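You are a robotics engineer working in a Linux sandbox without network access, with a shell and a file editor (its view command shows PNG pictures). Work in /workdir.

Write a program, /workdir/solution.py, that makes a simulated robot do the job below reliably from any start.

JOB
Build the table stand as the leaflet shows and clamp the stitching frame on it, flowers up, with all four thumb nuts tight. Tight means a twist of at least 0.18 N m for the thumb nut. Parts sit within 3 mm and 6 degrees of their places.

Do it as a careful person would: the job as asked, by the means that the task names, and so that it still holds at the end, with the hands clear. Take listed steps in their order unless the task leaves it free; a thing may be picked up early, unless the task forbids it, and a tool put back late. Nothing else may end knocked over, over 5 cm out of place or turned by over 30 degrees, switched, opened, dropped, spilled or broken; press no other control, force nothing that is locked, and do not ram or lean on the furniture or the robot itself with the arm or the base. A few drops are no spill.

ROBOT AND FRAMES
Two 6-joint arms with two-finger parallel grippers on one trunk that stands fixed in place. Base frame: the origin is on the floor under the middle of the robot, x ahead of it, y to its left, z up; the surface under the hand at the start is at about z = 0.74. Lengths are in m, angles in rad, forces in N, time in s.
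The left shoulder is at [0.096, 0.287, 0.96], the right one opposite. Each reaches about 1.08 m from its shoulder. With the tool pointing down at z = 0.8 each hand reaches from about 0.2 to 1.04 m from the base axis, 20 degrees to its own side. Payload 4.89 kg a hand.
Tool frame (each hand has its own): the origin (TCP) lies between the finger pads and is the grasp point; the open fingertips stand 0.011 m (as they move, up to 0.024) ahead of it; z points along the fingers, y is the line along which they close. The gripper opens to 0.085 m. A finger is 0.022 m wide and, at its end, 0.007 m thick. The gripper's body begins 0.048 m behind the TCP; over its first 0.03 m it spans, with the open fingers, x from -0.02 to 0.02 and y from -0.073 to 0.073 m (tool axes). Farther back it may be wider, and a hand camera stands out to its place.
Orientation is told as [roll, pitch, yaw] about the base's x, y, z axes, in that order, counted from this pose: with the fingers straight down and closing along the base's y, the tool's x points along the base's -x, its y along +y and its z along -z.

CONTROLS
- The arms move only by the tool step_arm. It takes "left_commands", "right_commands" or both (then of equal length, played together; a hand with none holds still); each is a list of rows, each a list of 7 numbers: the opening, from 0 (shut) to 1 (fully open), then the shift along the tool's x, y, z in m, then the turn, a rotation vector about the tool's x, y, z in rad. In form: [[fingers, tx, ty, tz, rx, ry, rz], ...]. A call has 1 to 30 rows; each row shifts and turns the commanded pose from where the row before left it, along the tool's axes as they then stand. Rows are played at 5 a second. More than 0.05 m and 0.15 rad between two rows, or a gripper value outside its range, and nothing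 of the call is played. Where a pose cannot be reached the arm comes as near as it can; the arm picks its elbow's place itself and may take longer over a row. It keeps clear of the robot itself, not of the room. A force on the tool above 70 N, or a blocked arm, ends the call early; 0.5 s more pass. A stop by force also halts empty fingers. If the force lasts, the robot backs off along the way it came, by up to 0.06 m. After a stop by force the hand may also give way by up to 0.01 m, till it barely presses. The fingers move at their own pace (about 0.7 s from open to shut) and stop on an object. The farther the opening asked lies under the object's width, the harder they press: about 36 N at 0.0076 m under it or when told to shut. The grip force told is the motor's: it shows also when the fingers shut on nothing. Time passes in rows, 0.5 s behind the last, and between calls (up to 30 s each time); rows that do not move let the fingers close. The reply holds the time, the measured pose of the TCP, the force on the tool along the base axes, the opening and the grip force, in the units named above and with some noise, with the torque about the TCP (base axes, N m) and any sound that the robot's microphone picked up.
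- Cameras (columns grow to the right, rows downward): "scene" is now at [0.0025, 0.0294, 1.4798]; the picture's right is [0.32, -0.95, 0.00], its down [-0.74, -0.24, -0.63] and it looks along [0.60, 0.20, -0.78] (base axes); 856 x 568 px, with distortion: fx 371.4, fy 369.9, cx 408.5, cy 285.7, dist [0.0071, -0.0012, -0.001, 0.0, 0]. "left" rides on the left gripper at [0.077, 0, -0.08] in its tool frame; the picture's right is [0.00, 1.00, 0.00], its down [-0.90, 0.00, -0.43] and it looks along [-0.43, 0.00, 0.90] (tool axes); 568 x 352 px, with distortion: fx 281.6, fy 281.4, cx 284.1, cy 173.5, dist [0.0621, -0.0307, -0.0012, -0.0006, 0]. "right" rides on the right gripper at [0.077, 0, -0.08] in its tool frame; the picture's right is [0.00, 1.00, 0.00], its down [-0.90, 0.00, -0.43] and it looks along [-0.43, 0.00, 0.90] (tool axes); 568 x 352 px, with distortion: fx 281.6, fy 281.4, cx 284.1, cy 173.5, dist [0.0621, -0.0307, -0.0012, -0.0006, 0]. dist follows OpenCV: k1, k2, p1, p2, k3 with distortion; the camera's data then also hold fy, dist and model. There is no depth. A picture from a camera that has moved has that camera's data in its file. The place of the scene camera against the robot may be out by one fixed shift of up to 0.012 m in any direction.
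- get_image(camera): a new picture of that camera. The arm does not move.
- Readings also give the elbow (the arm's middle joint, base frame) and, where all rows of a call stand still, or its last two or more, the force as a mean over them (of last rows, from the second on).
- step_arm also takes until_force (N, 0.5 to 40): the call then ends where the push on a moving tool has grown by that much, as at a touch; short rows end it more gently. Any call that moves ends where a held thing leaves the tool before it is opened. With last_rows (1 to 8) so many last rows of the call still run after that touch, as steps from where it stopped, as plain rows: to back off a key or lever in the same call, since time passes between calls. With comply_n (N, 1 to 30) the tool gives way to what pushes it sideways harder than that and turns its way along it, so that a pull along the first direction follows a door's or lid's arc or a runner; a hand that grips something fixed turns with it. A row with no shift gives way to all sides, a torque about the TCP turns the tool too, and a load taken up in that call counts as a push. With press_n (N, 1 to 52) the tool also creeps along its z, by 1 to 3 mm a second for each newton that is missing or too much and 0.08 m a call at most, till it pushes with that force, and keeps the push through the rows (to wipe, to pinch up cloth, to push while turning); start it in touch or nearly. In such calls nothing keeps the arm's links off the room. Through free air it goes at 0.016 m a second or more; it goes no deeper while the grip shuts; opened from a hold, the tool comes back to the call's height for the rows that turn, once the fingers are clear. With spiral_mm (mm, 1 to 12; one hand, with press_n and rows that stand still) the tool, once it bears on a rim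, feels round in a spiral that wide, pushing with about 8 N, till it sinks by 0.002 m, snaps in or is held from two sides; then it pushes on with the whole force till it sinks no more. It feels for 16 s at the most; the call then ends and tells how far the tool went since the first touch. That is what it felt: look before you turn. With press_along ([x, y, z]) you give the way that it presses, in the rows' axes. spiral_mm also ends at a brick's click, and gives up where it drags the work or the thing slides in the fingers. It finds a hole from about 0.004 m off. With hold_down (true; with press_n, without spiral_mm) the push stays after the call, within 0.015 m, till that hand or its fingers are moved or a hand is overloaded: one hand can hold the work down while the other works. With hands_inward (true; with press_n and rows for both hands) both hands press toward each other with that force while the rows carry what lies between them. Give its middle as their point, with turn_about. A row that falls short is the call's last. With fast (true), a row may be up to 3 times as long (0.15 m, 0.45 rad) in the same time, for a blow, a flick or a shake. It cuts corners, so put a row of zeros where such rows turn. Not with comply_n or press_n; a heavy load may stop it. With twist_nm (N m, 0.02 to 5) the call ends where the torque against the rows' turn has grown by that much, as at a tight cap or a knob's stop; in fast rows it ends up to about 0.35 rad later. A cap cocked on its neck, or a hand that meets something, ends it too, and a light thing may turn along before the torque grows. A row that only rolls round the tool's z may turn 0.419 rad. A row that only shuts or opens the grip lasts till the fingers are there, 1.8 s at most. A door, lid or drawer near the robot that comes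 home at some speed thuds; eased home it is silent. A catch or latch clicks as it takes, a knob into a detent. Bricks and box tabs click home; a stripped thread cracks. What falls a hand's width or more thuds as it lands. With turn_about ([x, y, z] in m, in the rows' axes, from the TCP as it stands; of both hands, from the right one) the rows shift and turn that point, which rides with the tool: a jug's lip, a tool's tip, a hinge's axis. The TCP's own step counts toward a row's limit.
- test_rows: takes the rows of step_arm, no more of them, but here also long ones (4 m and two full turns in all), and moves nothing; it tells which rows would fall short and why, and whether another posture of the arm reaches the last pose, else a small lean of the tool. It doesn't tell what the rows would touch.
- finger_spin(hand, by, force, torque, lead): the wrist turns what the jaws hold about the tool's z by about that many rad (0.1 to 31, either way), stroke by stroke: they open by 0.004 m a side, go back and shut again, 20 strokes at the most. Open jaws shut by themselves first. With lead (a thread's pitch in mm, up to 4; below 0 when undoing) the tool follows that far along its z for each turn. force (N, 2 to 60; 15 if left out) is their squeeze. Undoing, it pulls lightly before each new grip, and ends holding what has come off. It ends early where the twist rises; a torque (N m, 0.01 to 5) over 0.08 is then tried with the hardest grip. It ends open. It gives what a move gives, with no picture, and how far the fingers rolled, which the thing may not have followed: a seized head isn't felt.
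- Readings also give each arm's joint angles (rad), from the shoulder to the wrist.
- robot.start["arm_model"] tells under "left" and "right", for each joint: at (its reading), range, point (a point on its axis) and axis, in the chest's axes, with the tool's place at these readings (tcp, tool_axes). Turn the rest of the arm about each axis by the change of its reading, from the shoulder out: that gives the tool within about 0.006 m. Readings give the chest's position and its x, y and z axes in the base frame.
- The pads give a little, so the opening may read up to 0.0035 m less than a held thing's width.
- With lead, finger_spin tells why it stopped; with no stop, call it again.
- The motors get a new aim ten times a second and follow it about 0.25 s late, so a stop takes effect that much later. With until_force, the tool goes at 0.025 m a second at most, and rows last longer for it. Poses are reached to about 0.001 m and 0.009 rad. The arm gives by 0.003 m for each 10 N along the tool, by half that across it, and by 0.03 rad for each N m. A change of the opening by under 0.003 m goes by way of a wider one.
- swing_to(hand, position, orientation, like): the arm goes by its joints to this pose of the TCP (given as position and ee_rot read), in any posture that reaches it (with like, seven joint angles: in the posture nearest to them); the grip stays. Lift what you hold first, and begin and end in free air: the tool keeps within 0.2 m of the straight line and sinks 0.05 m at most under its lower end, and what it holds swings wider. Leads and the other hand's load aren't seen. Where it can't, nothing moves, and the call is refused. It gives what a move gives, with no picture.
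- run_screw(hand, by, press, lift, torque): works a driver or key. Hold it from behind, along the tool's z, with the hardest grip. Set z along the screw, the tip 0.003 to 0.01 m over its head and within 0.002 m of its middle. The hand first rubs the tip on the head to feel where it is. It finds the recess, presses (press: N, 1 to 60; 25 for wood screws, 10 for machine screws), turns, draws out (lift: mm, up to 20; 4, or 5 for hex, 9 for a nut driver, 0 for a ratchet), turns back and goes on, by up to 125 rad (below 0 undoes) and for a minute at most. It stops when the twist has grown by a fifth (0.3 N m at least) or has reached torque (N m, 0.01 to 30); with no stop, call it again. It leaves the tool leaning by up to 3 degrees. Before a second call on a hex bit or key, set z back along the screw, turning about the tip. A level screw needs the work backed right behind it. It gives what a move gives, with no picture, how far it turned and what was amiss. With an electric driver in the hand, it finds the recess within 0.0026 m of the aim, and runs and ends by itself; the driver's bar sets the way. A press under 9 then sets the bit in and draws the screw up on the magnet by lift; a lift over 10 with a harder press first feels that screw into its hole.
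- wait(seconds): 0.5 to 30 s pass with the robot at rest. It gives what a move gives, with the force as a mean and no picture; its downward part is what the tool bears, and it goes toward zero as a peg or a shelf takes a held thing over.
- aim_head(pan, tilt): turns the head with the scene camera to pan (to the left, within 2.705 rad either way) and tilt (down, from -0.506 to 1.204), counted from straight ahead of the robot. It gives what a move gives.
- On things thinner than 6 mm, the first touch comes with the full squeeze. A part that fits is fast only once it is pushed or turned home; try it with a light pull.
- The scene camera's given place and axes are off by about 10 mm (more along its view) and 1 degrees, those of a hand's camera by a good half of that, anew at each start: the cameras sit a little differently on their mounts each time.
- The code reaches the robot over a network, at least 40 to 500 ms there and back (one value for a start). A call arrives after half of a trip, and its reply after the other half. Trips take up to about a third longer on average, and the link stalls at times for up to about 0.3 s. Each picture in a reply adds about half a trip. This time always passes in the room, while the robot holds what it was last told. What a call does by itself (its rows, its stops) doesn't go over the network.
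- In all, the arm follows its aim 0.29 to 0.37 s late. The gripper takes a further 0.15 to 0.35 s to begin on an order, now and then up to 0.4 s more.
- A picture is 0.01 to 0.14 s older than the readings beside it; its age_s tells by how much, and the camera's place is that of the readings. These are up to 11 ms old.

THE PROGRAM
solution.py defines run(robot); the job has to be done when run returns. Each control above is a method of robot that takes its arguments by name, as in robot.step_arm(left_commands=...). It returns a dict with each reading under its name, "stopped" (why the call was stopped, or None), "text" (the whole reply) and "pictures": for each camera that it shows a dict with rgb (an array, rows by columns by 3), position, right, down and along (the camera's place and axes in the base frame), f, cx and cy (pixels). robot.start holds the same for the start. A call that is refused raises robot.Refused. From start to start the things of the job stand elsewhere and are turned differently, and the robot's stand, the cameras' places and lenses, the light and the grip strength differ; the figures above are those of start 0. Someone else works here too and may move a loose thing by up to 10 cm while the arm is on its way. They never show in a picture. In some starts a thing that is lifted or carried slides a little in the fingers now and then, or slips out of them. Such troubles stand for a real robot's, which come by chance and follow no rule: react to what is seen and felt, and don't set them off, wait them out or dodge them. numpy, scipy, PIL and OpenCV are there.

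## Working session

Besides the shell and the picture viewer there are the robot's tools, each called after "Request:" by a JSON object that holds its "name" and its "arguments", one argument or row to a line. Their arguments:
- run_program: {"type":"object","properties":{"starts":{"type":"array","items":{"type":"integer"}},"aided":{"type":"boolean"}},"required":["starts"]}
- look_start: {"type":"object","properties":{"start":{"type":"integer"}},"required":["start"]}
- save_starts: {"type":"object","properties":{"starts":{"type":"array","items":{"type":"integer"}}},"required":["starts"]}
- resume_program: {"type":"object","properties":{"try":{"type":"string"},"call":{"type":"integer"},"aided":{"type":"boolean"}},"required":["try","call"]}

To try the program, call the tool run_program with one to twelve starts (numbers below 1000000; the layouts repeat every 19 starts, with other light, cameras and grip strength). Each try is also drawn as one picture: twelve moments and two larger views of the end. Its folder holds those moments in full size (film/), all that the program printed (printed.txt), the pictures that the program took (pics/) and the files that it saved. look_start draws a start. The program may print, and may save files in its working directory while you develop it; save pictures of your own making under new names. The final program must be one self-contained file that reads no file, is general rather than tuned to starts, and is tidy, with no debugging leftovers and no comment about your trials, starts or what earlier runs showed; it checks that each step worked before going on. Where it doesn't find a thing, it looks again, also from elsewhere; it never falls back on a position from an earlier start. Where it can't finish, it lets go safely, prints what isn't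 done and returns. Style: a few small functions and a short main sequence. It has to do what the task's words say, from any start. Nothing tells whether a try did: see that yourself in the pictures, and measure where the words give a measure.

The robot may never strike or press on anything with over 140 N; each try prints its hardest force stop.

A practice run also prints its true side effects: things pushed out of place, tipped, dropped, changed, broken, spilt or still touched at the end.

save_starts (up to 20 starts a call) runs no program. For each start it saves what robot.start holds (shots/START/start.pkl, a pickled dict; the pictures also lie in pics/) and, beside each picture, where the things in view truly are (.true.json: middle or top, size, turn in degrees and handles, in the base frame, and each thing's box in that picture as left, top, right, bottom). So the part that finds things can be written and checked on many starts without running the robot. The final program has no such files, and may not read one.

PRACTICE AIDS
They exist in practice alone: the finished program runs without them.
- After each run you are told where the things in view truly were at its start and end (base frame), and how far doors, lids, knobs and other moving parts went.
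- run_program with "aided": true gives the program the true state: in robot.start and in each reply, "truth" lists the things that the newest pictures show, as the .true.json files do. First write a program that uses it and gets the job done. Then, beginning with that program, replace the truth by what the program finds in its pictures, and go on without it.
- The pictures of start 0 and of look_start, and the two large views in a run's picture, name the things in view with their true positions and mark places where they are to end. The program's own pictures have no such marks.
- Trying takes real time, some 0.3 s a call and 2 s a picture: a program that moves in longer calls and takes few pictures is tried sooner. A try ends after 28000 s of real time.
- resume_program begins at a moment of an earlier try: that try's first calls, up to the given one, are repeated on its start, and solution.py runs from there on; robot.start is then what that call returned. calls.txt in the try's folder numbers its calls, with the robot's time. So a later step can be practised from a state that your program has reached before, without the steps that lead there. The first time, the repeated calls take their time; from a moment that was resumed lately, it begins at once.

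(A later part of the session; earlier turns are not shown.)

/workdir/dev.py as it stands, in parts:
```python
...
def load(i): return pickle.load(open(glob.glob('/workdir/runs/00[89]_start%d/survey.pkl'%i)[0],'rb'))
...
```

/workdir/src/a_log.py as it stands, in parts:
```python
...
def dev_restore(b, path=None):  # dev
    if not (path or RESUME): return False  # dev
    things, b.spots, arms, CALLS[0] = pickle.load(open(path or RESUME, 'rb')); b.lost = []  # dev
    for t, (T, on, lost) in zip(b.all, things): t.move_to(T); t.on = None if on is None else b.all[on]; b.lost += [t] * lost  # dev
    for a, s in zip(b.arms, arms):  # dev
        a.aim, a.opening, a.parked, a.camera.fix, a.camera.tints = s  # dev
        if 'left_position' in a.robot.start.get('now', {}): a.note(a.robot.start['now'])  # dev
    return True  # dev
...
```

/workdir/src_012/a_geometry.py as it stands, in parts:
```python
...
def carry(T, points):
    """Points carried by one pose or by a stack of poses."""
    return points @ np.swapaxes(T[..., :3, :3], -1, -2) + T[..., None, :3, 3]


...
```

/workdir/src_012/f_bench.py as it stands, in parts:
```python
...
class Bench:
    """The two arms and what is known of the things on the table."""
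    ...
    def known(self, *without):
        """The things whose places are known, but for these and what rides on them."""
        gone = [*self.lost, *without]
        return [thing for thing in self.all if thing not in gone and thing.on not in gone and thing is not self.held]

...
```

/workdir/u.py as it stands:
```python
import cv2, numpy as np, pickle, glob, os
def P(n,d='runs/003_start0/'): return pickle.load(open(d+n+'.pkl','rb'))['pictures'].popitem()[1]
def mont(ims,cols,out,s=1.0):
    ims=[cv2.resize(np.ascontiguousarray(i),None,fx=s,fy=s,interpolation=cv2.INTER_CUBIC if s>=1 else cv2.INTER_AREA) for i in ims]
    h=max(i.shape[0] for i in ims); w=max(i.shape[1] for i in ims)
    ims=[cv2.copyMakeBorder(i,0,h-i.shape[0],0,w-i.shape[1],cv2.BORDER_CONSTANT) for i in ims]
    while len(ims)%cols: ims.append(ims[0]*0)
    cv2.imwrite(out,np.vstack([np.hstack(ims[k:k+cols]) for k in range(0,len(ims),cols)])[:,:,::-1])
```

```bash
cd /workdir && cat ed.py lg.sh tab.py t5.py t7.py dev.py ov.py; ls runs | tail -8; ls runs/012_start0 | head -20; tail -40 runs/012_start0/printed.txt | cut -c1-250
```

```text
def sub(f,a,b):
    f='/workdir/src/'+f if '/' not in f else f
    s=open(f).read(); assert s.count(a)==1,(f,a,s.count(a)); open(f,'w').write(s.replace(a,b))
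def cut(f,a,b,new):
    f='/workdir/src/'+f; s=open(f).read(); i=s.index(a); j=s.index(b,i) if b else len(s); open(f,'w').write(s[:i]+new+s[j:])
#!/bin/bash
# lg.sh run from to : filtered log
grep -v "   mount \|   miss \|   pic \|   travel \|^  review\|^  board" runs/$1/log.txt | awk 'f||/^====/{f=1;print}' | sed 's/np.float64//g; s/stopped in row/row/; s/the force on the tool changed by as much as was asked; the commanded/UF/' | cut -c1-${4:-190} | sed -n "${2:-1},${3:-400}p"
import re,sys,glob
for d in sorted(glob.glob('runs/%s_start*'%sys.argv[1])):
    print('==',d[5:]); kind=None; out=[]; ctx=None
    for l in open(d+'/log.txt'):
        m=re.match(r'(dish|pincushion|leg|side bar|frame|toe clamp|thumb nut|chart post|card) \[.*?\] (True|False) (\S+) (\w)',l)
        if m: out.append('\n%-5s%s%s %s'%(m[1].split()[-1][:4],m[4],'' if m[2]=='True' else '*',m[3]))
        elif l.startswith('  seen'): ctx='S'
        elif l.startswith('  in hand'): ctx='H'
        elif l.startswith('  placed'): ctx='P'
        elif l.startswith('     firm'):
            m=re.match(r'\s+firm (\S+) (\[.*?\]) free (\S+) (\[.*?\])',l); a,b=eval(m[2]),eval(m[4]); f=float(m[3])>1.2*float(m[1])
            out.append(' %s%.0f'%(ctx,100*float(m[1]))+('(%.1f)'%max(map(abs,a[:3])) if max(map(abs,a[:3]))>1.2 else '')+('/%.0f%s'%(100*float(m[3]),[round(x) for x in b]) if float(m[3])>1.12*float(m[1]) else ''))
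        elif l.startswith('    peck'): out.append('.')
        elif l.startswith('  stand'):
            m=re.match(r'\s+stand (\S+) (\d+) (\[.*\])',l); a=eval(m[3]); out.append(' st%.0f'%(100*float(m[1]))+('(%.1f)'%max(map(abs,a[:2])) if max(map(abs,a[:2]))>.9 else ''))
        elif l.startswith('SETBACK'): out.append(' !')
    print(re.sub(r'\n(\w+) *(?=\w)',lambda m:' | '+m[1]+' ',''.join(out))[:int(sys.argv[2]) if len(sys.argv)>2 else 9999])
from dev import *
class R: pass
for i in map(int,sys.argv[1:]):
    o,s=load(i); r=R(); r.start=s; b=Bench(r); dev_restore(b,'v/bench%d.pkl'%i); t0=time.time(); line=[]
    show=lambda m,p:'%s%.1f%s'%(m.arm.side[0].upper(),m.cost,'' if max(lean_of(p.T@m.hold),lean_of(m.goal@m.hold))<.1 else '/%d,%d'%(np.degrees(lean_of(p.T@m.hold)),np.degrees(lean_of(m.goal@m.hold))))
    for kind,gs in STEPS:
        line.append(kind.split()[-1][:4])
        for g in sorted(gs,key=lambda T:-norm((b.board.T@T)[:3,3]-b.arms[0].foot)):
            goals=alike(kind,b.board.T@g); parts=[t for t in b.known() if t.kind==kind and t.on is not b.board]
            for _ in range(2):
                m,p=min(((m,p) for p in parts if (m:=plan_move(b.arms,p,goals,b.known()))),key=lambda x:x[0].cost,default=(None,None))
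                if m: line.append(show(m,p)); p.move_to(m.goal); p.on=b.board; break
                m,p=next(((m,p) for p in parts if (m:=plan_set_down(b,p,goals))),(None,None))
                if not m: line.append('NONE'); break
                line.append('via(%s %d)'%(show(m,p),np.degrees(np.arccos(m.goal[2,2])))); p.move_to(m.goal)
    print(i,' '.join(line),'t',round(time.time()-t0),flush=True)
# offline: replay saved survey pictures through Bench, then plan everything
import dev
from dev import *
class R: pass
dev.LOG.append(open('v/t7.txt','w'))
for i in map(int,sys.argv[1:]):
    o,s=load(i); r=R(); r.start=s; b=Bench(r); t0=time.time()
    pics=lambda arm,tag:[View(p,arm.camera,.085) for t,side,p,_ in o if t==tag and side==arm.side]
    b.survey=lambda arm:pics(arm,'survey'); b.circle=lambda arm,p:pics(arm,'calib'); log('START',i)
    b.get_to_know(); line=['lost',str([t.kind for t in b.lost]),'spots',str(len(b.spots)),'t%d'%(time.time()-t0)]; t0=time.time()
    pickle.dump(([(t.T, t.on and b.all.index(t.on), t in b.lost) for t in b.all], b.spots, [(a.aim, a.opening, a.parked, a.camera.fix, a.camera.tints) for a in b.arms], 0), open('v/bench%d.pkl'%i,'wb'))
    NAME={'frame':'stitching frame','dish':'needle dish','leg':'stand leg','card':'stitch chart card'}
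    for t in b.known():
        c=[q for q in truth(i) if q['name']==NAME.get(t.kind,t.kind)]
        if c and (e:=min(norm((t.middle-q['centre'])[:2]) for q in c))>.003: line.append('%s off %d'%(t.kind,e*1000))
    print(i,*line,flush=True)
import glob,pickle,json,time,sys,os
for f in sorted(glob.glob('/workdir/src/[a-%s]_*.py'%os.environ.get('UPTO','z'))): exec(compile(open(f).read(),f,'exec'))
from u import mont
np.set_printoptions(precision=2,suppress=True,linewidth=200)
def load(i): return pickle.load(open(glob.glob('/workdir/runs/00[89]_start%d/survey.pkl'%i)[0],'rb'))
def truth(i):
    out={}
    for f in glob.glob('/workdir/shots/%d/pics/*.true.json'%i):
        for t in json.load(open(f))['things']: out[t['name'],tuple(t['centre'])]=t
    return list(out.values())
def draw(v,things,others=()):
    im=cv2.resize(np.clip(v.image,0,255).astype('uint8'),None,fx=2,fy=2,interpolation=cv2.INTER_CUBIC)
    for t in things:
        X=carry(t.T,t.shape.points[v.shown(t,[o for o in others if o is not t])])
        for p in v.project(X)*2+.5: cv2.circle(im,(int(round(p[0])),int(round(p[1]))),1,(255,0,255),-1)
    return im
def crop(v,t,others=(),size=280,pad=12):
    im=draw(v,[t],others); uv=v.project(carry(t.T,t.shape.corners))*2; c=(uv.min(0)+uv.max(0))/2; r=min(np.ptp(uv,axis=0).max()/2+pad*2,600)
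    return cv2.warpAffine(im,np.array([[size/2/r,0,size/2-c[0]*size/2/r],[0,size/2/r,size/2-c[1]*size/2/r]]),(size,size),flags=cv2.INTER_LINEAR)
# overlays from fits.pkl
from t8 import *
def fits(run): return pickle.load(open('runs/%s/st/fits.pkl'%run,'rb'))
_b={}
def bench(run):
    if run not in _b: _b[run]=bench_at('runs/'+run)
    return _b[run]
def V(run,n): return view_of(bench(run),'runs/'+run,n)
if __name__=='__main__':
    ims=[]
    for a in sys.argv[2:]:
        run,n,*w=a.split(':'); v=V(run,int(n)); f=[f for f in fits(run) if f[0]==int(n)][0]
        t=Thing(f[1],f[2+int(w[0] if w else 1)]); im=zoom(v,t,400,int(w[1]) if len(w)>1 else 10); cv2.putText(im,a[4:],(3,14),0,.5,(255,255,0),1); ims.append(im)
    mont(ims,int(sys.argv[1]),'v/s.png',1)
011_start5
011_start8
012_start0
012_start13
012_start3
012_start5
012_start7
012_start8
calls.txt
film
film.png
log.txt
pics
printed.txt
solution.py
st
```

View /workdir/start0/pics/000_scene.png

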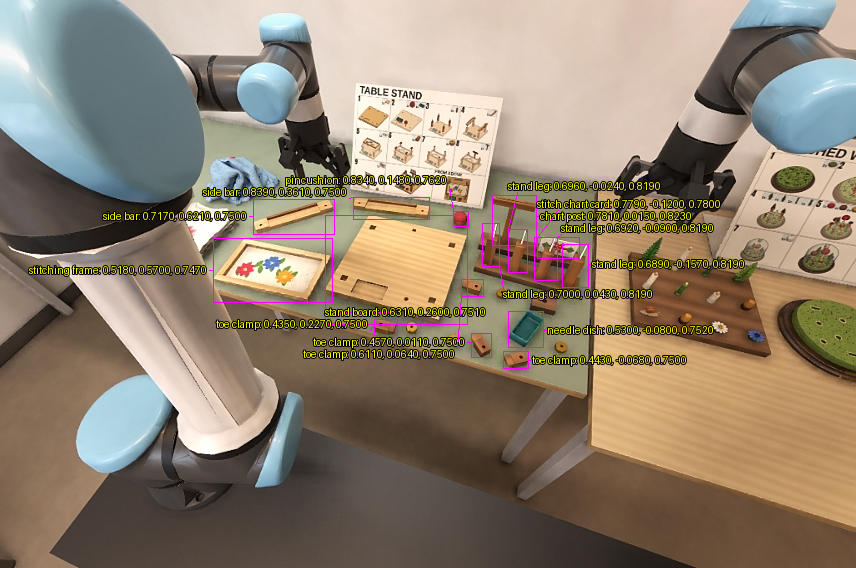

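```bash
cd /workdir && python tab.py 012 1500; ./lg.sh 012_start0 1 60 200
```

```text
== 012_start0
 | dish l 0.15 S80 H63 st80. P79 | pinc l 0.12 S76 H74 st62(1.0). P77 | leg l 0.0 S85 H75 st86.. P81 | leg l 0.0 S81 H76 st86. P77 | leg l 0.02 S82 H69 st77. P87 | leg l 0.34 S59 H78 st70. P79 | bar l 0.29 S90 H83 st83. P81 | bar l 0.29 S85 H78 st78. P83 | fram l 0.15 S69 H61 st62. P68 | clam l 0.3 S87 H83 st55. P65 | clam l 0.3 S74 H79 st51. P66 | clam l 0.3 S82 H78(1.8) st73. P65 | clam l 0.3 S82(1.6) H79 st70.. P58 | nut l 0.29 S49/57[0, 1, -2, -7, 3, 0] H51 st82 P73 | nut l 0.29 S51/60[0, 1, -2, -8, 0, 0] ! | nut l 0.29 S55 H53 st80 P77 | nut l 0.29 S69 H44 st73(1.0) P76 | nut l* 0.71 S79 H58/65[-1, 0, -2, 0, 6, 0] | nut l 0.58 S69 H52 st65 P70 | post l 0.48 S86 H86 st81... P80 | card l 1.29 S65(2.2) H77 st80. P50/89[0, 0, 0, 0, -2, 0]
== 012_start13
 | dish l 0.7 S81 H62 st81. P75 | pinc r 1.35 S87(1.3) H74 st64(1.5)......... H73 st64......... H72 st63......... ! H74 st64(1.1)......... H68 st63......... H62/74[2, 0, -2, 0, 0, 0] st64......... ! H58 st64......... H58 st64......... H58 st63......... ! H30 ! H32 ! H33 ! H31 !
== 012_start3
 | dish l 0.52 S72 H60/70[0, 0, 1, 0, 0, 0] st70. P80 | pinc l 0.27 S76 H68 st57......... H68/78[1, 0, 0, 0, -2, 0] st55. P84 | leg l 0.0 S78 H81 st80.. P85 | leg l 0.0 S82 H80 st83....... P76 | leg l 0.0 S80 H63 st64. P84 | leg l 0.29 S74 H63 st63. P83 | bar l 0.25 S83 H70 st73. P73 | bar l 0.27 S90 H71 st69......... P85 | fram l 0.12 S69 H45/61[0, 0, 9, 0, 0, 0] st61(0.9). P73 | clam l 0.27 S85(1.7) H85 st54. P65 | clam l 0.33 S87 H73 st69. P58 | clam l 0.42 S83 H84 st68(1.3). P60/75[0, 0, 1, 0, -4, 0] | clam l 0.43 S82 H76 st50(1.3). P61 | nut l 0.27 S53 H44/50[-1, 0, -1, 0, 7, 0] st81 P71 | nut l 0.27 S51 H46 st81 P75 | nut l 0.27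 S51 H43/51[-1, 0, -2, 0, 7, 0] st69 P65 | nut l 0.27 S58/70[0, 2, -3, -8, 0, 0] S70 ! | nut l 0.27 S59 H47 st60 P73 | post l 0.54 S88(1.3) H84 st84(1.1). P86 | card l 1.37 S19(2.5) ! ! | card l 1.37 S19(1.5) ! ! ! ! !
== 012_start5
 | dish l 0.7 S75 H48 st75. P76 | pinc l 0.12 S78 H65 st57... P74 | leg l 0.04 S79 H69 st80. P80 | leg l 0.07 S79 H60 st79......... H72 st80......... H72 st80. P80 | leg l 0.0 S71 H69 st64. P83 | leg l 0.32 S74 H70 st58.. P83 | bar l 0.27 S85 H63 st67..... P72 | bar l* 0.62 S88 H30/80[0, 0, 5, 0, 3, 0] | bar l 0.27 S79 H75(1.3) st66..... P78 | fram l 0.13 S70 H54 st60. P69 | clam l 0.28 S79 H82 st55(1.1). P63 | clam l 0.28 S80 H76 st52. P61 | clam l 0.8 S75 H75/85[1, 0, 0, 0, -1, 0] st23 ! H40(1.4)/81[1, 0, 2, 0, -6, 0] st28(1.3) ! H54(1.5)/79[2, 0, 1, 0, -3, 0] st69. P65 | clam r 1.26 S83 H73 st68. P64 | nut l 0.28 S50/64[0, 0, -3, -6, 4, 0] S69 H44(1.6)/52[0, 0, -2, 0, -1, 0] st82 P79 | nut l 0.28 S48 H42/51[-3, 0, -1, 0, 7, 0] st81 ! | nut l 0.28 S58 H56 st84 P28/65[2, -5, 2, 0, 4, 0] | nut l 0.28 S60 H43 st71 P69 ! ! ! ! ! ! !
== 012_start7
 | dish l 0.7 S82 H73 st83. P80 | pinc r 0.72 S80 H62 st68.... P84 | leg l 0.0 S82 H75 st91. P76 | leg l 0.0 S79 H71 st88. P79 | leg l 0.0 S73 H53 st81.. P81 | leg l 0.12 S76 H70 st74. P86 | bar l 0.26 S88 H74 st78. P82 | bar l 0.26 S87 H65 st80. P84 | fram l 0.13 S71 H54 st59. P65 | clam l 0.28 S75 H82 st66. P64 | clam l 0.28 S77 H75 st81. P65 | clam l 0.28 S73 H76 st64. P68 | clam l 0.28 S80 H78 st54. P62 | nut l 0.27 S51/60[0, 0, -3, -6, 3, 0] H40/46[-1, 0, -1, 0, 7, 0] st83 P53/61[1, -1, -3, 2, 1, 0] | nut l 0.27 S46 H40/49[0, 0, -2, 0, 7, 0] st71 ! | nut l 0.27 S53 H49/58[0, 0, -2, 0, 6, 0] st68 P21(1.8)/33[0, 0, 0, 1, -3, 0] | nut l 0.3 S52 H47 st83 P57/73[0, -2, -6, 5, 2, 0] ! ! ! ! ! ! !
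== 012_start8
 | dish l 0.25 S75 H54/61[-1, 0, 2, 0, -1, 0] st82. P83 | pinc r 0.22 S79(1.5) H55(1.9)/66[0, 0, -2, 0, -1, 0] st75.. P76 | leg l 0.0 S80 H69 st81. P76 | leg l 0.26 S75 H63/73[-2, 0, 6, 0, 2, 0] st80. H62/74[-1, 0, 6, 0, 2, 0] st80......... H69 st83. P80 | leg r 0.1 S71 H72 st69. P80 | leg r 0.1 S72 H72 st70(1.1)......... H68/77[-2, 0, 1, 0, 4, 0] st71. P80 | bar l 0.34 S86 H73 st73. P77 | bar l 0.47 S80 H80 st74. P81 | fram l 0.19 S78 H52/71[-1, 0, 4, 0, 3, 0] st67(1.2). P84 | clam l 0.34 S86 H82 st55. P67 | clam l 0.47 S71(2.8) H82 st51. P69 | clam r 0.44 S86 H67/77[1, 0, -1, 0, -1, 0] st60(1.3). P58 | clam r 0.44 S68(2.5) H76 st61(1.3). P60 | nut l 0.33 S57(1.8) H49 st78(0.9) P68 | nut l 0.33 S50(1.8)/61[0, 2, -3, -8, 1, 0] S72 H52(1.7) st77 P76 | nut l 0.33 S49(1.4) H51 st67 P71 | nut l 0.33 S52(2.1) H34(2.7)/50[-1, 0, 6, 0, 1, 0] st70 P73 | post r 0.34 S85 ! | post r 0.33 S84(1.5) H73 st64. H69 st65......... H71 st61...... ! H70 st62......... H71 st62. P87 | card r 0.97 S12 ! ! | card r 0.97 S10 ! ! | card r 0.97 S18(3.2)/21[-3, -1, 0, 2, 0, -1] ! ! | card r 0.97 S11(1.7) !
==== call 42 cpu 39 real 170
dish [-40.0, -112.0, 16.0, 0.0, 0.0, 0.0] True 0.15 left [530.5, -80.0, 739.1, 0.0, 0.0, -22.3] [-0.0, 0.0, 33.4, 180.0, 0.0, 180.0] 0.06 
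  seen
     firm 0.8 [0.5, 0.8, -0.0, 0.0, 0.0, 0.1] free 0.83 [0.9, 0.6, -0.7, -0.6, -0.9, 0.0]
  gripped 42.0 of 41.9 miss [ 1.59 -0.    0.94] [0.4 0.5 0.4] 112.9
  in hand
     firm 0.63 [-0.8, 0.3, -0.0, -0.0, -0.0, -0.1] free 0.65 [-1.1, 0.2, 0.7, -0.0, -0.8, -0.1]
  stand 0.8 74 [-0.66, -0.17, 0.0, 0.0, 0.0, 0.08]
    peck 0 [0.38, 0.19, 1.5, 0.11, -0.15, 0.06] F [-1.4 -0.4  0.2] M [-0.03 -0.03 -0.02] 122.8
    lower [0.58, 0.19, 0.6, -0.11, -0.09, 0.06] [-0.2 -0.2  3.3] [-0.13  0.05 -0.01] 124.0
  placed 127.6
     firm 0.79 [0.6, 0.3, -0.0, 0.0, 0.0, 0.1] free 0.81 [0.8, -0.4, 1.6, -0.7, -1.2, 0.2]
==== call 56 cpu 40 real 220
pincushion [55.0, -112.0, 9.0, 0.0, 0.0, 0.0] True 0.12 left [835.6, 148.2, 739.1, 0.0, 0.0, 3.3] [-0.0, -0.0, 41.1, 180.0, 0.0, -90.0] 0.058 
  seen
     firm 0.76 [-0.6, 0.9, 0.0, 0.0, 0.0, -0.0] free 0.78 [-0.7, 1.3, -0.5, 2.0, 1.2, 0.0]
  gripped 39.9 of 40.0 miss [ 1.59  0.   -0.1 ] [ 0.5  0.3 -1.3] 138.1
  in hand
     firm 0.74 [-0.6, 0.2, 0.0, -0.0, -0.0, -0.0] free 0.78 [-0.1, 0.1, -0.2, -0.0, -1.6, -0.0]
  stand 0.62 338 [-0.08, 1.01, 0.0, 0.0, 0.0, -0.18]
    peck 0 [0.47, -0.89, 8.5, -0.26, -0.17, 0.02] F [-0.8 -0.4 -1.1] M [ 0.09 -0.05  0.05] 147.8
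    lower [0.47, -0.99, 0.2, -0.34, -0.21, 0.02] [-1.6 -0.6  3.5] [-0.09  0.06 -0.01] 149.7
  placed 152.8
     firm 0.77 [-0.0, -1.1, -0.0, 0.0, 0.0, 0.0] free 0.78 [-0.2, -1.0, 0.6, -0.2, -1.7, 0.0]
==== call 69 cpu 42 real 248
leg [115.0, 97.0, 7.0, 0.0, 0.0, 0.0] True 0.0 left [696.7, -24.2, 744.1, 0.0, 0.0, 86.8] [-0.0, 0.0, 107.1, 180.0, 0.0, 180.0] 0.042 
  seen
     firm 0.85 [0.0, 0.5, 0.0, 0.0, 0.0, 1.5] free 0.86 [0.2, 1.0, -1.1, 0.0, -0.2, 0.9]
  gripped 23.9 of 24.0 miss [-0.28 -0.    0.59] [-0.5 -0.3  0.6] 164.9
  in hand
     firm 0.75 [-0.8, 0.2, 0.0, -0.0, 0.0, 0.0] free 0.7 [-1.7, 0.2, 1.5, -0.1, 1.6, 0.0]
  stand 0.86 110 [0.28, -0.8, 0.0, 0.0, 0.0, 0.05]
    peck 0 [0.68, -0.79, 13.2, 0.22, -0.0, 0.3] F [1.1 1.3 6.4] M [ 0.08 -0.06 -0.03] 174.7
    peck 1 [0.68, 0.11, 10.9, -0.07, 0.0, 0.24] F [1.5 0.1 1.1] M [-0.09 -0.18 -0.04] 177.7
    lower [1.15, -0.43, 0.2, 0.05, -0.0, 0.24] [1.2 0.4 2.5] [-0.03 -0.07 -0.02] 179.5
  placed 182.7
     firm 0.81 [0.1, -0.1, -0.0, 0.0, 0.0, 0.5] free 0.8 [0.0, -0.1, 0.3, -0.0, -0.2, 0.4]
==== call 84 cpu 44 real 283
leg [-115.0, 97.0, 7.0, 0.0, 0.0, 0.0] True 0.0 left [700.4, 42.2, 744.1, 0.0, 0.0, 86.8] [-0.0, -0.0, 107.1, 180.0, 0.0, -90.0] 0.042 
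  seen
     firm 0.81 [-0.2, 0.5, 0.0, 0.0, 0.0, 1.0] free 0.82 [-0.7, 0.6, -1.5, 0.0, -0.5, 0.8]
  gripped 23.8 of 24.0 miss [ 0.23 -0.   -1.31] [ 0.2 -0.6  0.4] 195.7
  in hand
     firm 0.76 [0.5, 0.2, 0.0, -0.0, 0.0, 0.0] free 0.76 [-0.7, 0.2, -0.0, -0.0, 0.5, 0.0]
  stand 0.86 106 [0.35, -0.19, 0.0, 0.0, 0.0, 0.04]
    peck 0 [0.13, 0.53, 9.7, -0.34, -0.17, 0.15] F [ 0.2  0.  -0.7] M [ 0.04 -0.03  0.  ] 208.8
    lower [-0.97, 0.23, 0.1, -0.11, -0.63, 0.03] [1.8 0.5 2. ] [ 0.1  -0.22 -0.02] 210.7
  placed 213.8
     firm 0.77 [0.1, 0.0, -0.0, 0.0, 0.0, 0.5] free 0.79 [0.2, -0.0, -0.2, -0.1, -0.1, 0.2]
==== call 98 cpu 45 real 319
leg [115.0, -97.0, 7.0, 0.0, 0.0, 0.0] True 0.02 left [693.0, -90.6, 744.1, 0.0, 0.0, 86.8] [-0.0, 0.0, 107.1, 180.0, 0.0, 180.0] 0.042 
  seen
     firm 0.82 [0.1, 0.7, 0.0, 0.0, 0.0, 1.0] free 0.85 [0.3, 1.2, -1.2, -0.1, -0.2, 0.1]
  gripped 24.3 of 24.0 miss [ 0.82 -0.    1.09] [ 0.  -1.5  1.7] 223.5
  in hand
     firm 0.69 [-0.2, 0.2, 0.0, -0.3, 0.0, 0.1] free 0.68 [-2.1, 0.1, 1.0, -0.3, 2.6, 0.1]
  stand 0.77 473 [-0.22, 0.69, 0.0, 0.0, 0.0, -0.05]
    peck 0 [-0.09, -0.07, 9.3, -0.21, -0.11, 0.01] F [-0.9  1.2 -0.1] M [0.01 0.03 0.02] 232.8
    lower [0.41, -0.07, -0.1, -0.21, -0.0, 0.01] [-0.7  0.2  3. ] [0.02 0.02 0.01] 234.7
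  placed 237.8
```

```bash
cd /workdir && grep -n "spin\|on stud" runs/012_start0/log.txt | cut -c1-420 | head -12; cat t8.py; cat rd.py | head -20
```

```text
460:    on stud [0.26 0.15 6.1 ] [-1.  -0.4  4.1]
461:    spin [ 1.56 -0.95  4.2 ] [ 0.5 -0.2  0. ] [-0.01  0.01  0.02] 0.0384 543.5 None ['fingers rolled: 18.326', 'strokes: 7']
462:    spin [ 1.86 -0.65  2.4 ] [-0.1  0.1  0.2] [ 0.   -0.02 -0.02] 0.0386 606.8 None ['fingers rolled: 15.708', 'strokes: 6']
463:    spin [ 1.86 -0.35  2.5 ] [-0.3 -0.2  1.1] [-0.01 -0.02  0.02] 0.0386 631.4 the twist at the wrist rose to the torque asked for ['fingers rolled: 2.269', 'strokes: 3', 'stopped: the twist at the wrist rose to the torque asked for']
525:    on stud [ 0.06 -0.84  6.3 ] [0.5 0.6 0.3]
526:    spin [-0.04  0.06  4.4 ] [-0.6  0.   0.3] [ 0.01  0.01 -0.02] 0.0388 761.7 None ['fingers rolled: 18.5', 'strokes: 7']
527:    spin [-0.34 -0.04  2.7 ] [0.3 0.  0.5] [-0.01 -0.02  0.01] 0.0388 825.6 None ['fingers rolled: 15.708', 'strokes: 6']
528:    spin [ 0.56 -0.54  2.8 ] [-0.4 -0.8  0.3] [-0.02  0.   -0.03] 0.0388 850.0 the twist at the wrist rose to the torque asked for ['fingers rolled: 1.85', 'strokes: 3', 'stopped: the twist at the wrist rose to the torque asked for']
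553:    on stud [ 0.27 -0.26  6.  ] [0.  0.7 2.6]
554:    spin [ 1.07 -1.46  4.7 ] [0.9 1.  0.7] [0.01 0.   0.01] 0.0381 938.4 None ['fingers rolled: 18.326', 'strokes: 7']
555:    spin [ 0.97 -1.86  3.3 ] [-0.3  0.1 -0.3] [0.05 0.03 0.04] 0.0391 1001.8 None ['fingers rolled: 15.708', 'strokes: 6']
556:    spin [ 1.47 -1.86  3.6 ] [0.3 0.8 0.2] [0.01 0.02 0.01] 0.0385 1026.6 the twist at the wrist rose to the torque asked for ['fingers rolled: 1.85', 'strokes: 3', 'stopped: the twist at the wrist rose to the torque asked for']
from rd import *
def zoom(v,t,size=440,pad=10):
    uv=v.project(t.skin); c=(uv.min(0)+uv.max(0))/2; r=np.ptp(uv,axis=0).max()/2+pad; k=size/2/r
    im=cv2.warpAffine(np.clip(v.image,0,255).astype('uint8'),np.array([[k,0,size/2-c[0]*k],[0,k,size/2-c[1]*k]]),(size,size),flags=cv2.INTER_CUBIC)
    for p in (v.project(carry(t.T,t.shape.points[v.shown(t,[])]))-c)*k+size/2: cv2.circle(im,(int(round(p[0])),int(round(p[1]))),1,(0,255,255),-1)
    return im
if __name__=='__main__':
  ims=[]
  for s,n,kind,call,hold in ((0,24,'pincushion',56,None),(0,25,'pincushion',56,(0,0,41.1,180,0,-90)),(8,25,'pincushion',57,(0,0,41.1,180,0,-30)),(0,21,'dish',42,None),(0,22,'dish',42,(0,0,33.4,180,0,0)),(13,27,'leg',71,None),(13,28,'leg',71,(0,0,107.1,180,0,0)),(13,32,'leg',71,(0,0,107.1,180,0,0)),(13,37,'leg',120,None)):
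    run='runs/011_start%d'%s; b=bench_at(run,call); v=view_of(b,run,n)
    if hold: t=Thing(kind,v.tool@pose(np.array(hold[:3])/1e3,Rotation.from_euler('xyz',hold[3:],degrees=True).as_rotvec()))
    else: t=min((t for t in b.known() if t.kind==kind),key=lambda t:norm(t.middle-v.tool[:3,3]))
    fit(t,[v],(.003,.003,0,0,0,.02),(),(8,6,4,3,2,2)); print(kind,likeness(t,[v])); ims.append(zoom(v,t))
  mont(ims,3,'v/s.png',1)
from dev import *
import dev
class R: pass
def bench_at(run,call=None):
    r=R(); r.start=pickle.load(open(run+'/st/start.pkl','rb')); b=Bench(r)
    fs=sorted(glob.glob(run+'/st/[0-9]*.pkl')); f=[f for f in fs if call is None or int(f[-8:-4])<=call][-1]; dev_restore(b,f); return b
def view_of(b,run,n):
    p,w=pickle.load(open(run+'/st/p%03d.pkl'%n,'rb'))
    side=min(b.arms,key=lambda a:abs(a.camera.K[0,0]-p['f'])+abs(a.camera.K[0,2]-p['cx'])+(0 if p.get('name',a.side)==a.side else 9)) if 'side' not in p else b.arms[p['side']!='left']
    return View(p,side.camera,w)
```

```bash
cd /workdir && export OMP_NUM_THREADS=1 OPENBLAS_NUM_THREADS=1; grep -h "   travel" runs/012_start*/log.txt | awk '{print $5}' | sort -g | head -8 | tr '\n' ' '; echo; (python t5.py 1 13 18 3 16 7 > v/a.txt 2>&1 &  python t5.py 14 11 12 2 4 6 > v/b.txt 2>&1; wait); cat v/a.txt v/b.txt; cat t11.py
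```

```text
-0.016 -0.0 0.017 0.02 0.021 0.021 0.021 0.022 
1 dish R0.2 pinc NONE leg R0.1 L0.2 L0.0 R0.2 bar L0.3 L0.3 fram L0.2 clam L0.3 L0.3 L1.1/12,12 NONE nut L0.3 L0.3 L0.3 L0.2 post L0.5/12,12 card R1.4/25,24 t 73
13 dish L0.7 pinc R1.3/24,24 leg L0.1 L0.5 R0.1 L0.6/12,12 bar L0.3 L0.7 fram L0.2 clam L0.3 L0.4 L1.0/12,12 NONE nut L0.3 L0.3 L0.3 L0.4 post L1.1/34,34 card L1.9/34,34 t 24
18 dish L0.2 pinc L1.5/54,35 leg L0.0 L0.0 R0.1 L0.1 bar L0.2 L0.2 fram L0.1 clam L0.3 L0.3 L0.3 L0.5 nut L0.3 L0.3 L0.3 NONE post R0.5 card R1.0/12,12 t 18
3 dish L0.5 pinc L0.2 leg L0.0 L0.0 L0.0 L0.3 bar L0.2 L0.3 fram L0.1 clam L0.3 L0.3 L0.4 L0.4 nut L0.3 L0.3 L0.3 L0.3 post L0.5/12,12 card L1.4/24,25 t 16
16 dish L0.1 pinc L0.2 leg L0.0 L0.0 R0.1 R0.5 bar L0.2 L0.2 fram L0.1 clam L0.3 L0.3 L0.3 R1.0 nut L0.3 L0.3 L0.3 L0.4 post R0.6/12,12 card R0.7 t 17
7 dish L0.7 pinc R0.7/11,12 leg L0.0 L0.0 L0.0 L0.1 bar L0.3 L0.3 fram L0.2 clam L0.3 L0.3 L0.3 L0.3 nut L0.3 L0.3 L0.3 L0.3 post L0.1 card L1.0/12,12 t 17
14 dish L0.7 pinc R0.6/12,12 leg L0.0 L0.0 L0.0 L0.2 bar L0.3 L0.3 fram L0.1 clam L0.3 L0.3 L1.2/24,25 NONE nut L0.3 L0.3 L0.3 L0.1 post L0.3 card L1.2/12,12 t 24
11 dish L0.7 pinc R0.2 leg L0.0 L0.0 L0.0 L0.2 bar L0.3 L0.3 fram L0.2 clam L0.3 L0.3 L0.3 L0.3 nut L0.3 L0.3 L0.3 L0.6 post L0.0 card L0.9 t 19
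12 dish L0.1 pinc L0.4 leg L0.0 L0.1 R0.1 L0.7/12,12 bar L0.3 L0.3 fram L0.1 clam L0.3 L0.3 L0.4 L1.2/25,25 nut L0.3 L0.3 L0.3 L0.3 post L1.0/24,25 card R1.0/12,12 t 17
2 dish L0.5 pinc L0.1 leg L0.0 L0.0 L0.0 L0.0 bar L0.3 L0.3 fram L0.1 clam L0.3 L0.3 L0.3 L0.3 nut L0.3 L0.3 R0.4 NONE post L0.0 card L0.6 t 27
4 dish L0.1 pinc L0.1 leg L0.0 L0.0 L0.0 L0.4/11,12 bar L0.3 L0.3 fram L0.2 clam L0.3 L0.3 L0.3 R1.1/12,12 nut L0.3 L0.3 L0.3 L0.3 post L0.2 card L1.2/12,12 t 20
6 dish L0.6/12,12 pinc R0.2 leg L0.0 L0.0 L0.0 L0.4/12,12 bar L0.3 L0.3 fram L0.2 clam L0.3 L0.4 L0.5 L0.8/12,12 nut L0.3 L0.3 L0.3 L0.3 post L0.3 card L1.2/12,12 t 19
from ov import *
run=sys.argv[1]; b=bench(run); n=len(glob.glob('runs/%s/st/p*.pkl'%run)); F={f[0]:f for f in fits(run)}
first=min(k for k,f in F.items() if f[1]=='toe clamp')
clamps=[t for t in b.all if t.kind=='toe clamp']
rows={}
for k in range(first,n+1):
    v=V(run,k); line=[]
    for j,t in enumerate(clamps):
        if norm(v.T[:3,3]-t.middle)>.24: continue
        others=[o for o in b.known(t) if o.kind!='thumb nut']
        s=fit(Thing(t.kind,t.T),[v],(.002,.002,0,0,0,.2),others,(6,4,3,2,2,2)); sc=likeness(s,[v],others)
        if sc>.45 and len(v.shown(s,others))>40: rows.setdefault(j,[]).append('%d:%.1f'%(k,pp(inv(t.T)@s.T)[5]))
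for j,r in rows.items(): print(pp(clamps[j].T,0),' '.join(r[:30]))
print([(k,f[1][:5]) for k,f in F.items() if k>=first][::3])
```

```bash
cd /workdir && cat > t12.py <<'E'
from dev import *
class R: pass
ims=[]
for i in map(int,sys.argv[1:]):
    o,s=load(i); r=R(); r.start=s; b=Bench(r); dev_restore(b,'v/bench%d.pkl'%i)
    im=np.full((560,760,3),255,np.uint8); f=lambda p:np.c_[(0.8-p[:,1])*650,(1.08-p[:,0])*650].astype(np.int32)
    for t in b.known():
        for c,V in t.shape.solids:
            cv2.polylines(im,[cv2.convexHull(f(carry(t.T,V.reshape(-1,3))))],True,{'toe clamp':(200,0,0),'thumb nut':(200,150,0),'pincushion':(255,0,255)}.get(t.kind,(0,0,0)),1)
    for k,s in enumerate(b.spots[:20]): cv2.putText(im,str(k),tuple(map(int,f(np.array([s]))[0])),0,.4,(0,120,0),1)
    cv2.putText(im,str(i),(3,20),0,.7,(0,0,255),2); ims.append(im)
mont(ims,2,'v/s.png',1)
E
python t12.py 1 13 14 18
```

```text
(no output)
```

View /workdir/v/s.png

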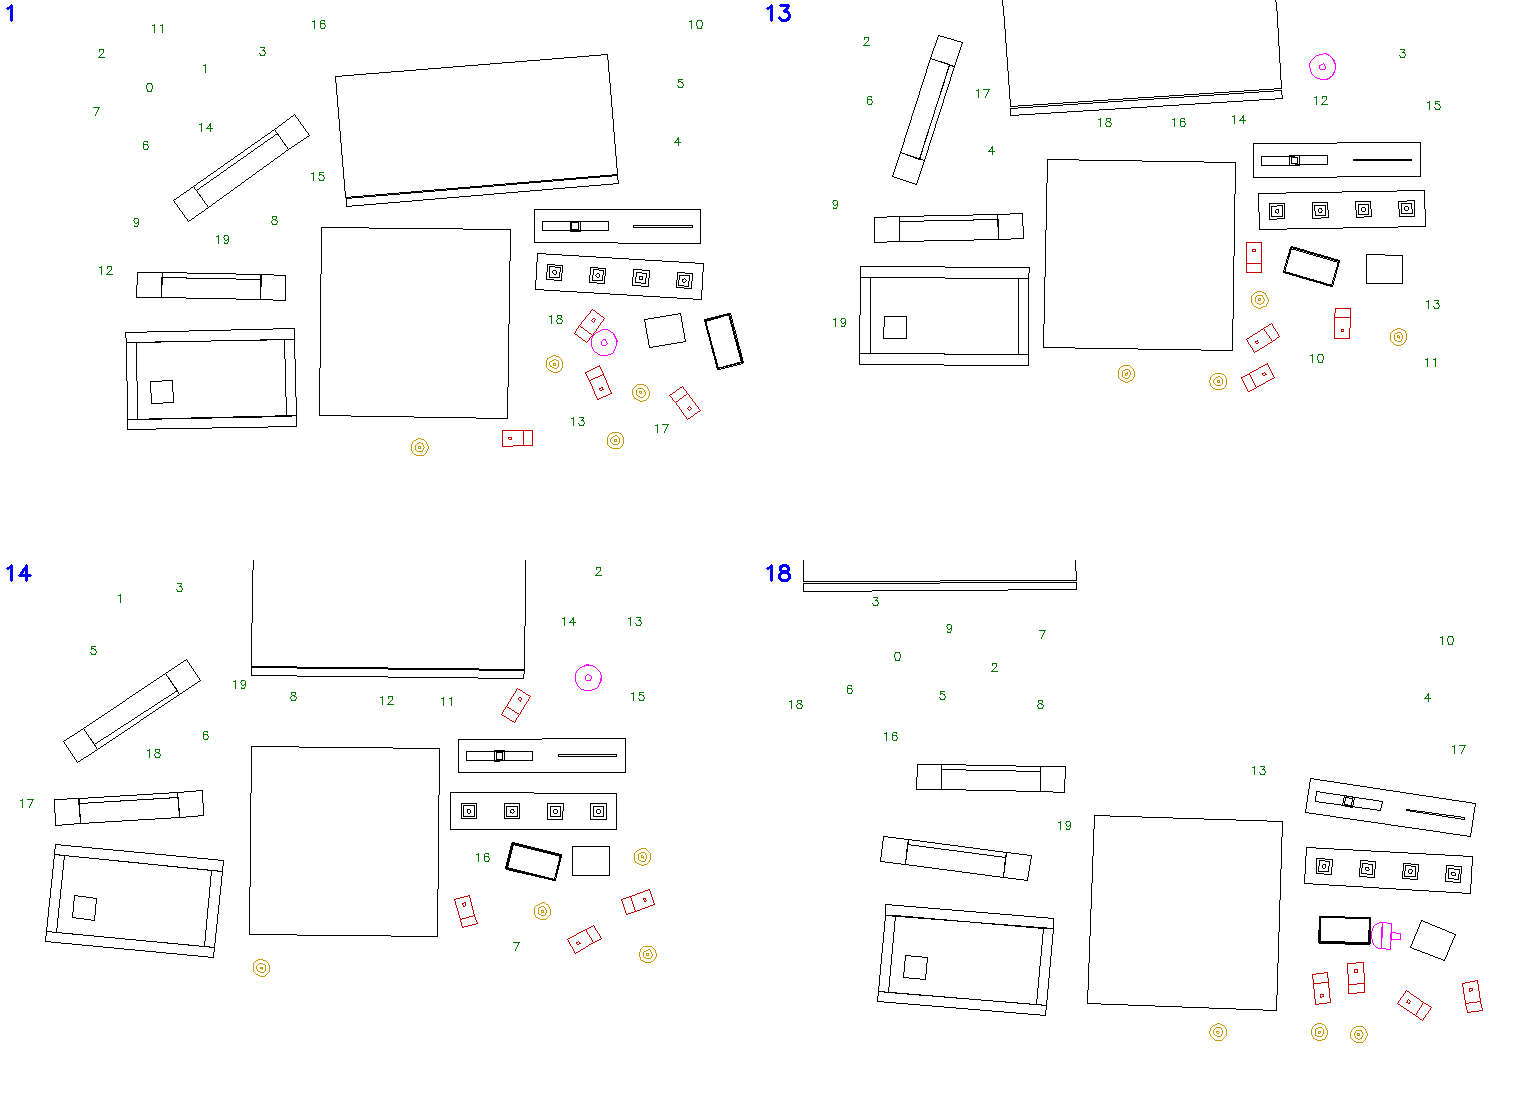

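```bash
cd /workdir && f(){ grep -A$3 -m$4 "^$2" runs/012_start$1/log.txt | grep "peck\|lower\|^$2" | tail -$5 | cut -c1-150; }; f 3 "side bar" 45 2 12; f 5 "side bar" 30 1 8; f 5 "leg" 80 2 23 | cut -c1-130;  f 8 "chart post" 70 2 14
```

```text
side bar [-120.0, 0.0, 112.0, 0.0, 0.0, 180.0] True 0.27 left [902.3, 580.8, 739.5, 0.0, 0.0, 123.5] [-15.0, 0.0, 25.8, 180.0, 0.0, 90.0] 0.057 
    peck 0 [-0.6, -0.96, 40.9, -0.06, 0.64, 0.07] F [-0.3 -0.1  4.5] M [0.02 0.37 0.02] 363.7
    peck 1 [-0.4, -0.96, 40.8, -0.07, 0.52, 0.01] F [0.7 0.3 5.3] M [0.02 0.36 0.03] 366.6
    peck 2 [0.2, -2.96, 42.8, -0.14, -0.74, 0.07] F [-0.7 -0.7  7. ] M [ 0.   -0.27  0.02] 369.6
    peck 3 [1.5, -1.06, 41.4, 0.27, 0.39, -0.04] F [-1.   0.2  4.2] M [ 0.02  0.27 -0.02] 372.5
    peck 4 [-0.0, -1.96, 43.0, 0.15, -0.7, -0.04] F [-1.1  0.3  8.2] M [ 0.02 -0.18  0.04] 375.4
    peck 5 [0.6, -1.56, 41.0, 0.26, 0.27, -0.04] F [-0.2 -0.1  2.2] M [ 0.07  0.22 -0.01] 378.3
    peck 6 [-1.0, -1.06, 40.9, 0.27, 0.39, -0.04] F [-0.6  0.3  4.4] M [ 0.04  0.37 -0.02] 381.3
    peck 7 [-0.4, -3.46, 42.7, 0.13, -0.93, -0.04] F [-1.9 -0.1  4.7] M [-0.02 -0.39 -0.01] 384.2
    peck 8 [0.6, -0.66, 41.9, 0.12, -0.12, -0.1] F [-0.7 -0.3  1.3] M [ 0.02  0.01 -0.01] 387.1
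    lower [0.37, -1.04, 3.6, 0.07, -1.09, 0.01] [0.1 0.8 3.1] [-0.08 -0.44  0.01] 391.0
    lower [0.27, -1.04, 3.5, 0.07, -1.04, -0.1] [-0.2  0.9  2.6] [-0.04 -0.43  0.01] 392.2
side bar [120.0, 0.0, 112.0, 0.0, 0.0, 0.0] True 0.27 left [620.6, 512.7, 739.3, 0.0, 0.0, -8.1] [-15.0, 0.0, 25.8, 180.0, 0.0, 90.0] 0.057 
    peck 0 [0.49, 0.26, 42.6, 0.0, 0.0, 0.25] F [-0.6  1.5 12.6] M [0.06 0.3  0.03] 361.7
    peck 1 [0.39, 1.06, 42.4, -0.06, -0.11, 0.13] F [-1.1  0.3 10.3] M [ 0.02  0.3  -0.03] 364.7
    peck 2 [0.89, 0.06, 42.7, -0.06, -0.11, 0.13] F [-0.7 -0.2  8.5] M [ 0.03 -0.1   0.03] 367.7
    peck 3 [1.49, 1.46, 42.5, -0.17, -0.17, 0.25] F [-0.2  0.6 10.1] M [-0.03  0.05  0.01] 370.7
    peck 4 [-0.41, 0.16, 38.9, -0.11, -0.0, 0.13] F [-0.6  0.7  0.4] M [-0.01  0.01  0.05] 373.7
    lower [0.58, 0.23, 0.3, -0.11, -0.23, 0.13] [-0.4  0.8 -0.1] [ 0.05 -0.12  0.  ] 377.6
side bar [-120.0, 0.0, 112.0, 0.0, 0.0, 180.0] False 0.62 left [846.4, 532.2, 739.3, 0.0, 0.0, -73.1] [-15.0, -0.0, 25.8, 180.0, 0.0, -90.0] 0.057 [74
    peck 0 [1.9, 0.91, 14.1, 0.28, 0.0, -0.16] F [-2.  -0.1 11.2] M [-0.01  0.28 -0.01] 212.7
    peck 1 [2.1, 1.91, 14.9, 0.23, -0.23, -0.05] F [-0.6 -0.6  8.1] M [0.03 0.11 0.04] 215.6
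    peck 2 [1.6, 0.71, 13.6, 0.22, 0.12, -0.16] F [-2.3  0.8  7.8] M [-0.02  0.25  0.02] 218.7
    peck 3 [3.4, 2.41, 15.0, 0.23, -0.4, -0.16] F [-0.5  0.9 11.4] M [0.02 0.05 0.03] 221.7
    peck 4 [0.8, 0.81, 13.4, 0.05, -0.17, -0.16] F [-0.3 -0.9  5. ] M [-0.07  0.06  0.05] 224.7
    peck 5 [3.1, 1.01, 14.9, 0.23, -0.11, -0.16] F [-1.6  1.2 11.3] M [0.04 0.16 0.  ] 227.7
    peck 6 [2.2, 2.71, 14.8, 0.23, -0.17, -0.05] F [-0.9  1.6  9.8] M [0.03 0.11 0.02] 230.6
    peck 7 [1.2, -0.19, 13.1, 0.17, 0.0, -0.16] F [-0.9  1.4  4.9] M [-0.03  0.12  0.04] 233.6
    peck 8 [3.1, 2.41, 14.8, 0.45, -0.11, -0.05] F [-1.1  1.6  9.1] M [0.09 0.16 0.03] 236.6
    peck 0 [1.35, 0.55, 13.4, 0.19, -0.11, -0.15] F [-2.2  0.   6.6] M [0.   0.19 0.05] 242.6
    peck 1 [1.35, 0.65, 13.4, 0.19, -0.11, -0.15] F [-0.3  1.5  5.6] M [0.04 0.11 0.01] 245.5
    peck 2 [1.25, 0.15, 12.9, 0.19, 0.0, -0.1] F [-2.6 -0.1  5.8] M [-0.03  0.24  0.01] 248.5
    peck 3 [2.95, 1.75, 14.9, 0.19, -0.29, -0.15] F [-1.7  1.5  9.2] M [-0.02  0.13  0.02] 251.5
    peck 4 [1.05, 0.35, 13.2, 0.14, -0.23, -0.15] F [-0.4 -0.8  5.1] M [-0.04  0.1  -0.01] 254.4
    peck 5 [3.05, -0.45, 14.7, 0.19, -0.23, -0.15] F [-1.8  0.4  9.4] M [ 0.    0.11 -0.03] 257.4
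    peck 6 [1.25, 1.85, 13.5, -0.27, -0.17, -0.15] F [-0.9 -1.6  5.4] M [-0.29  0.09 -0.03] 260.4
    peck 7 [1.05, -0.75, 13.1, 0.19, -0.23, -0.1] F [-1.   0.4  3.6] M [0.05 0.1  0.04] 263.5
    peck 8 [1.85, 1.35, 13.6, 0.02, -0.0, -0.15] F [-1.9 -1.2  5.9] M [-0.09  0.14  0.  ] 266.5
    peck 0 [0.58, 0.08, 11.0, -0.08, -0.12, -0.03] F [1.5 0.5 1.1] M [-0.02 -0.07  0.01] 272.7
    lower [0.28, 0.08, 0.1, -0.08, -0.17, -0.03] [0.3 0.9 1.1] [ 0.04 -0.15 -0.02] 274.6
leg [115.0, -97.0, 7.0, 0.0, 0.0, 0.0] True 0.0 left [648.8, 16.4, 744.3, 0.0, 0.0, 91.0] [-0.0, -0.0, 107.1, 180.0, 0.0, -90.0] 0
    peck 0 [0.28, -1.02, 10.1, -0.05, -0.0, -0.03] F [ 0.6  0.8 -1.2] M [ 0.04 -0.04 -0.03] 303.1
    lower [0.28, -0.72, 0.1, -0.17, -0.0, -0.03] [-0.4  0.8  0.9] [ 0.03  0.02 -0.03] 305.0
    peck 5 [1.38, -1.17, 13.52, 0.06, -0.1, 0.26] F [-1.1  0.   3.7] M [-0.06  0.03 -0.05] 1487.7
    peck 6 [-0.42, 0.63, 13.22, -0.01, -0.38, 0.26] F [-0.6 -0.9  4.5] M [-0.04 -0.06  0.01] 1490.9
    peck 7 [-0.92, -2.57, 13.32, 0.06, -0.1, 0.2] F [-1.1  0.7  4.6] M [ 0.    0.01 -0.02] 1494.1
    peck 8 [1.38, -0.67, 13.42, 0.17, -0.1, 0.2] F [-1.   0.3  2.3] M [ 0.    0.09 -0.04] 1497.4
    lower [0.65, -1.36, 13.22, 0.17, -0.22, 0.2] [0.3 0.1 1.3] [ 0.06 -0.06  0.  ] 1498.8
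    lower [0.25, 0.74, 13.02, 0.23, -0.11, -0.31] [1.7 0.  0.4] [ 0.05 -0.02  0.  ] 1500.7
    peck 0 [-0.36, 0.22, 12.83, 0.16, -0.4, 0.21] F [-0.2  0.   5.8] M [-0.04  0.04 -0.03] 1506.6
    peck 1 [0.14, 1.02, 13.03, -0.17, -0.1, 0.15] F [-1.3  1.5  6.3] M [0.13 0.01 0.02] 1509.8
    peck 2 [0.24, -0.08, 12.83, -0.46, 0.02, 0.14] F [-0.5  0.2  5.1] M [-0.03  0.09 -0.06] 1513.1
    peck 3 [0.84, 0.32, 12.83, -0.45, 0.13, 0.14] F [-1.1  0.   4.4] M [-0.05  0.08 -0.03] 1516.3
    peck 4 [-0.66, -0.18, 12.83, -0.45, 0.13, 0.14] F [-1.  -0.2  4.9] M [-0.06  0.09 -0.03] 1519.5
    peck 5 [1.24, -1.38, 12.93, -0.39, 0.13, 0.14] F [0.1 1.1 3.5] M [ 0.    0.05 -0.05] 1522.7
    lower [0.89, -0.38, 13.03, -0.28, 0.01, 0.14] [0.6 0.1 0.8] [ 0.07 -0.01  0.02] 1524.2
    lower [0.09, 1.02, 12.23, 0.22, -0.4, 0.15] [0.2 0.  1. ] [0.01 0.02 0.01] 1526.1
```

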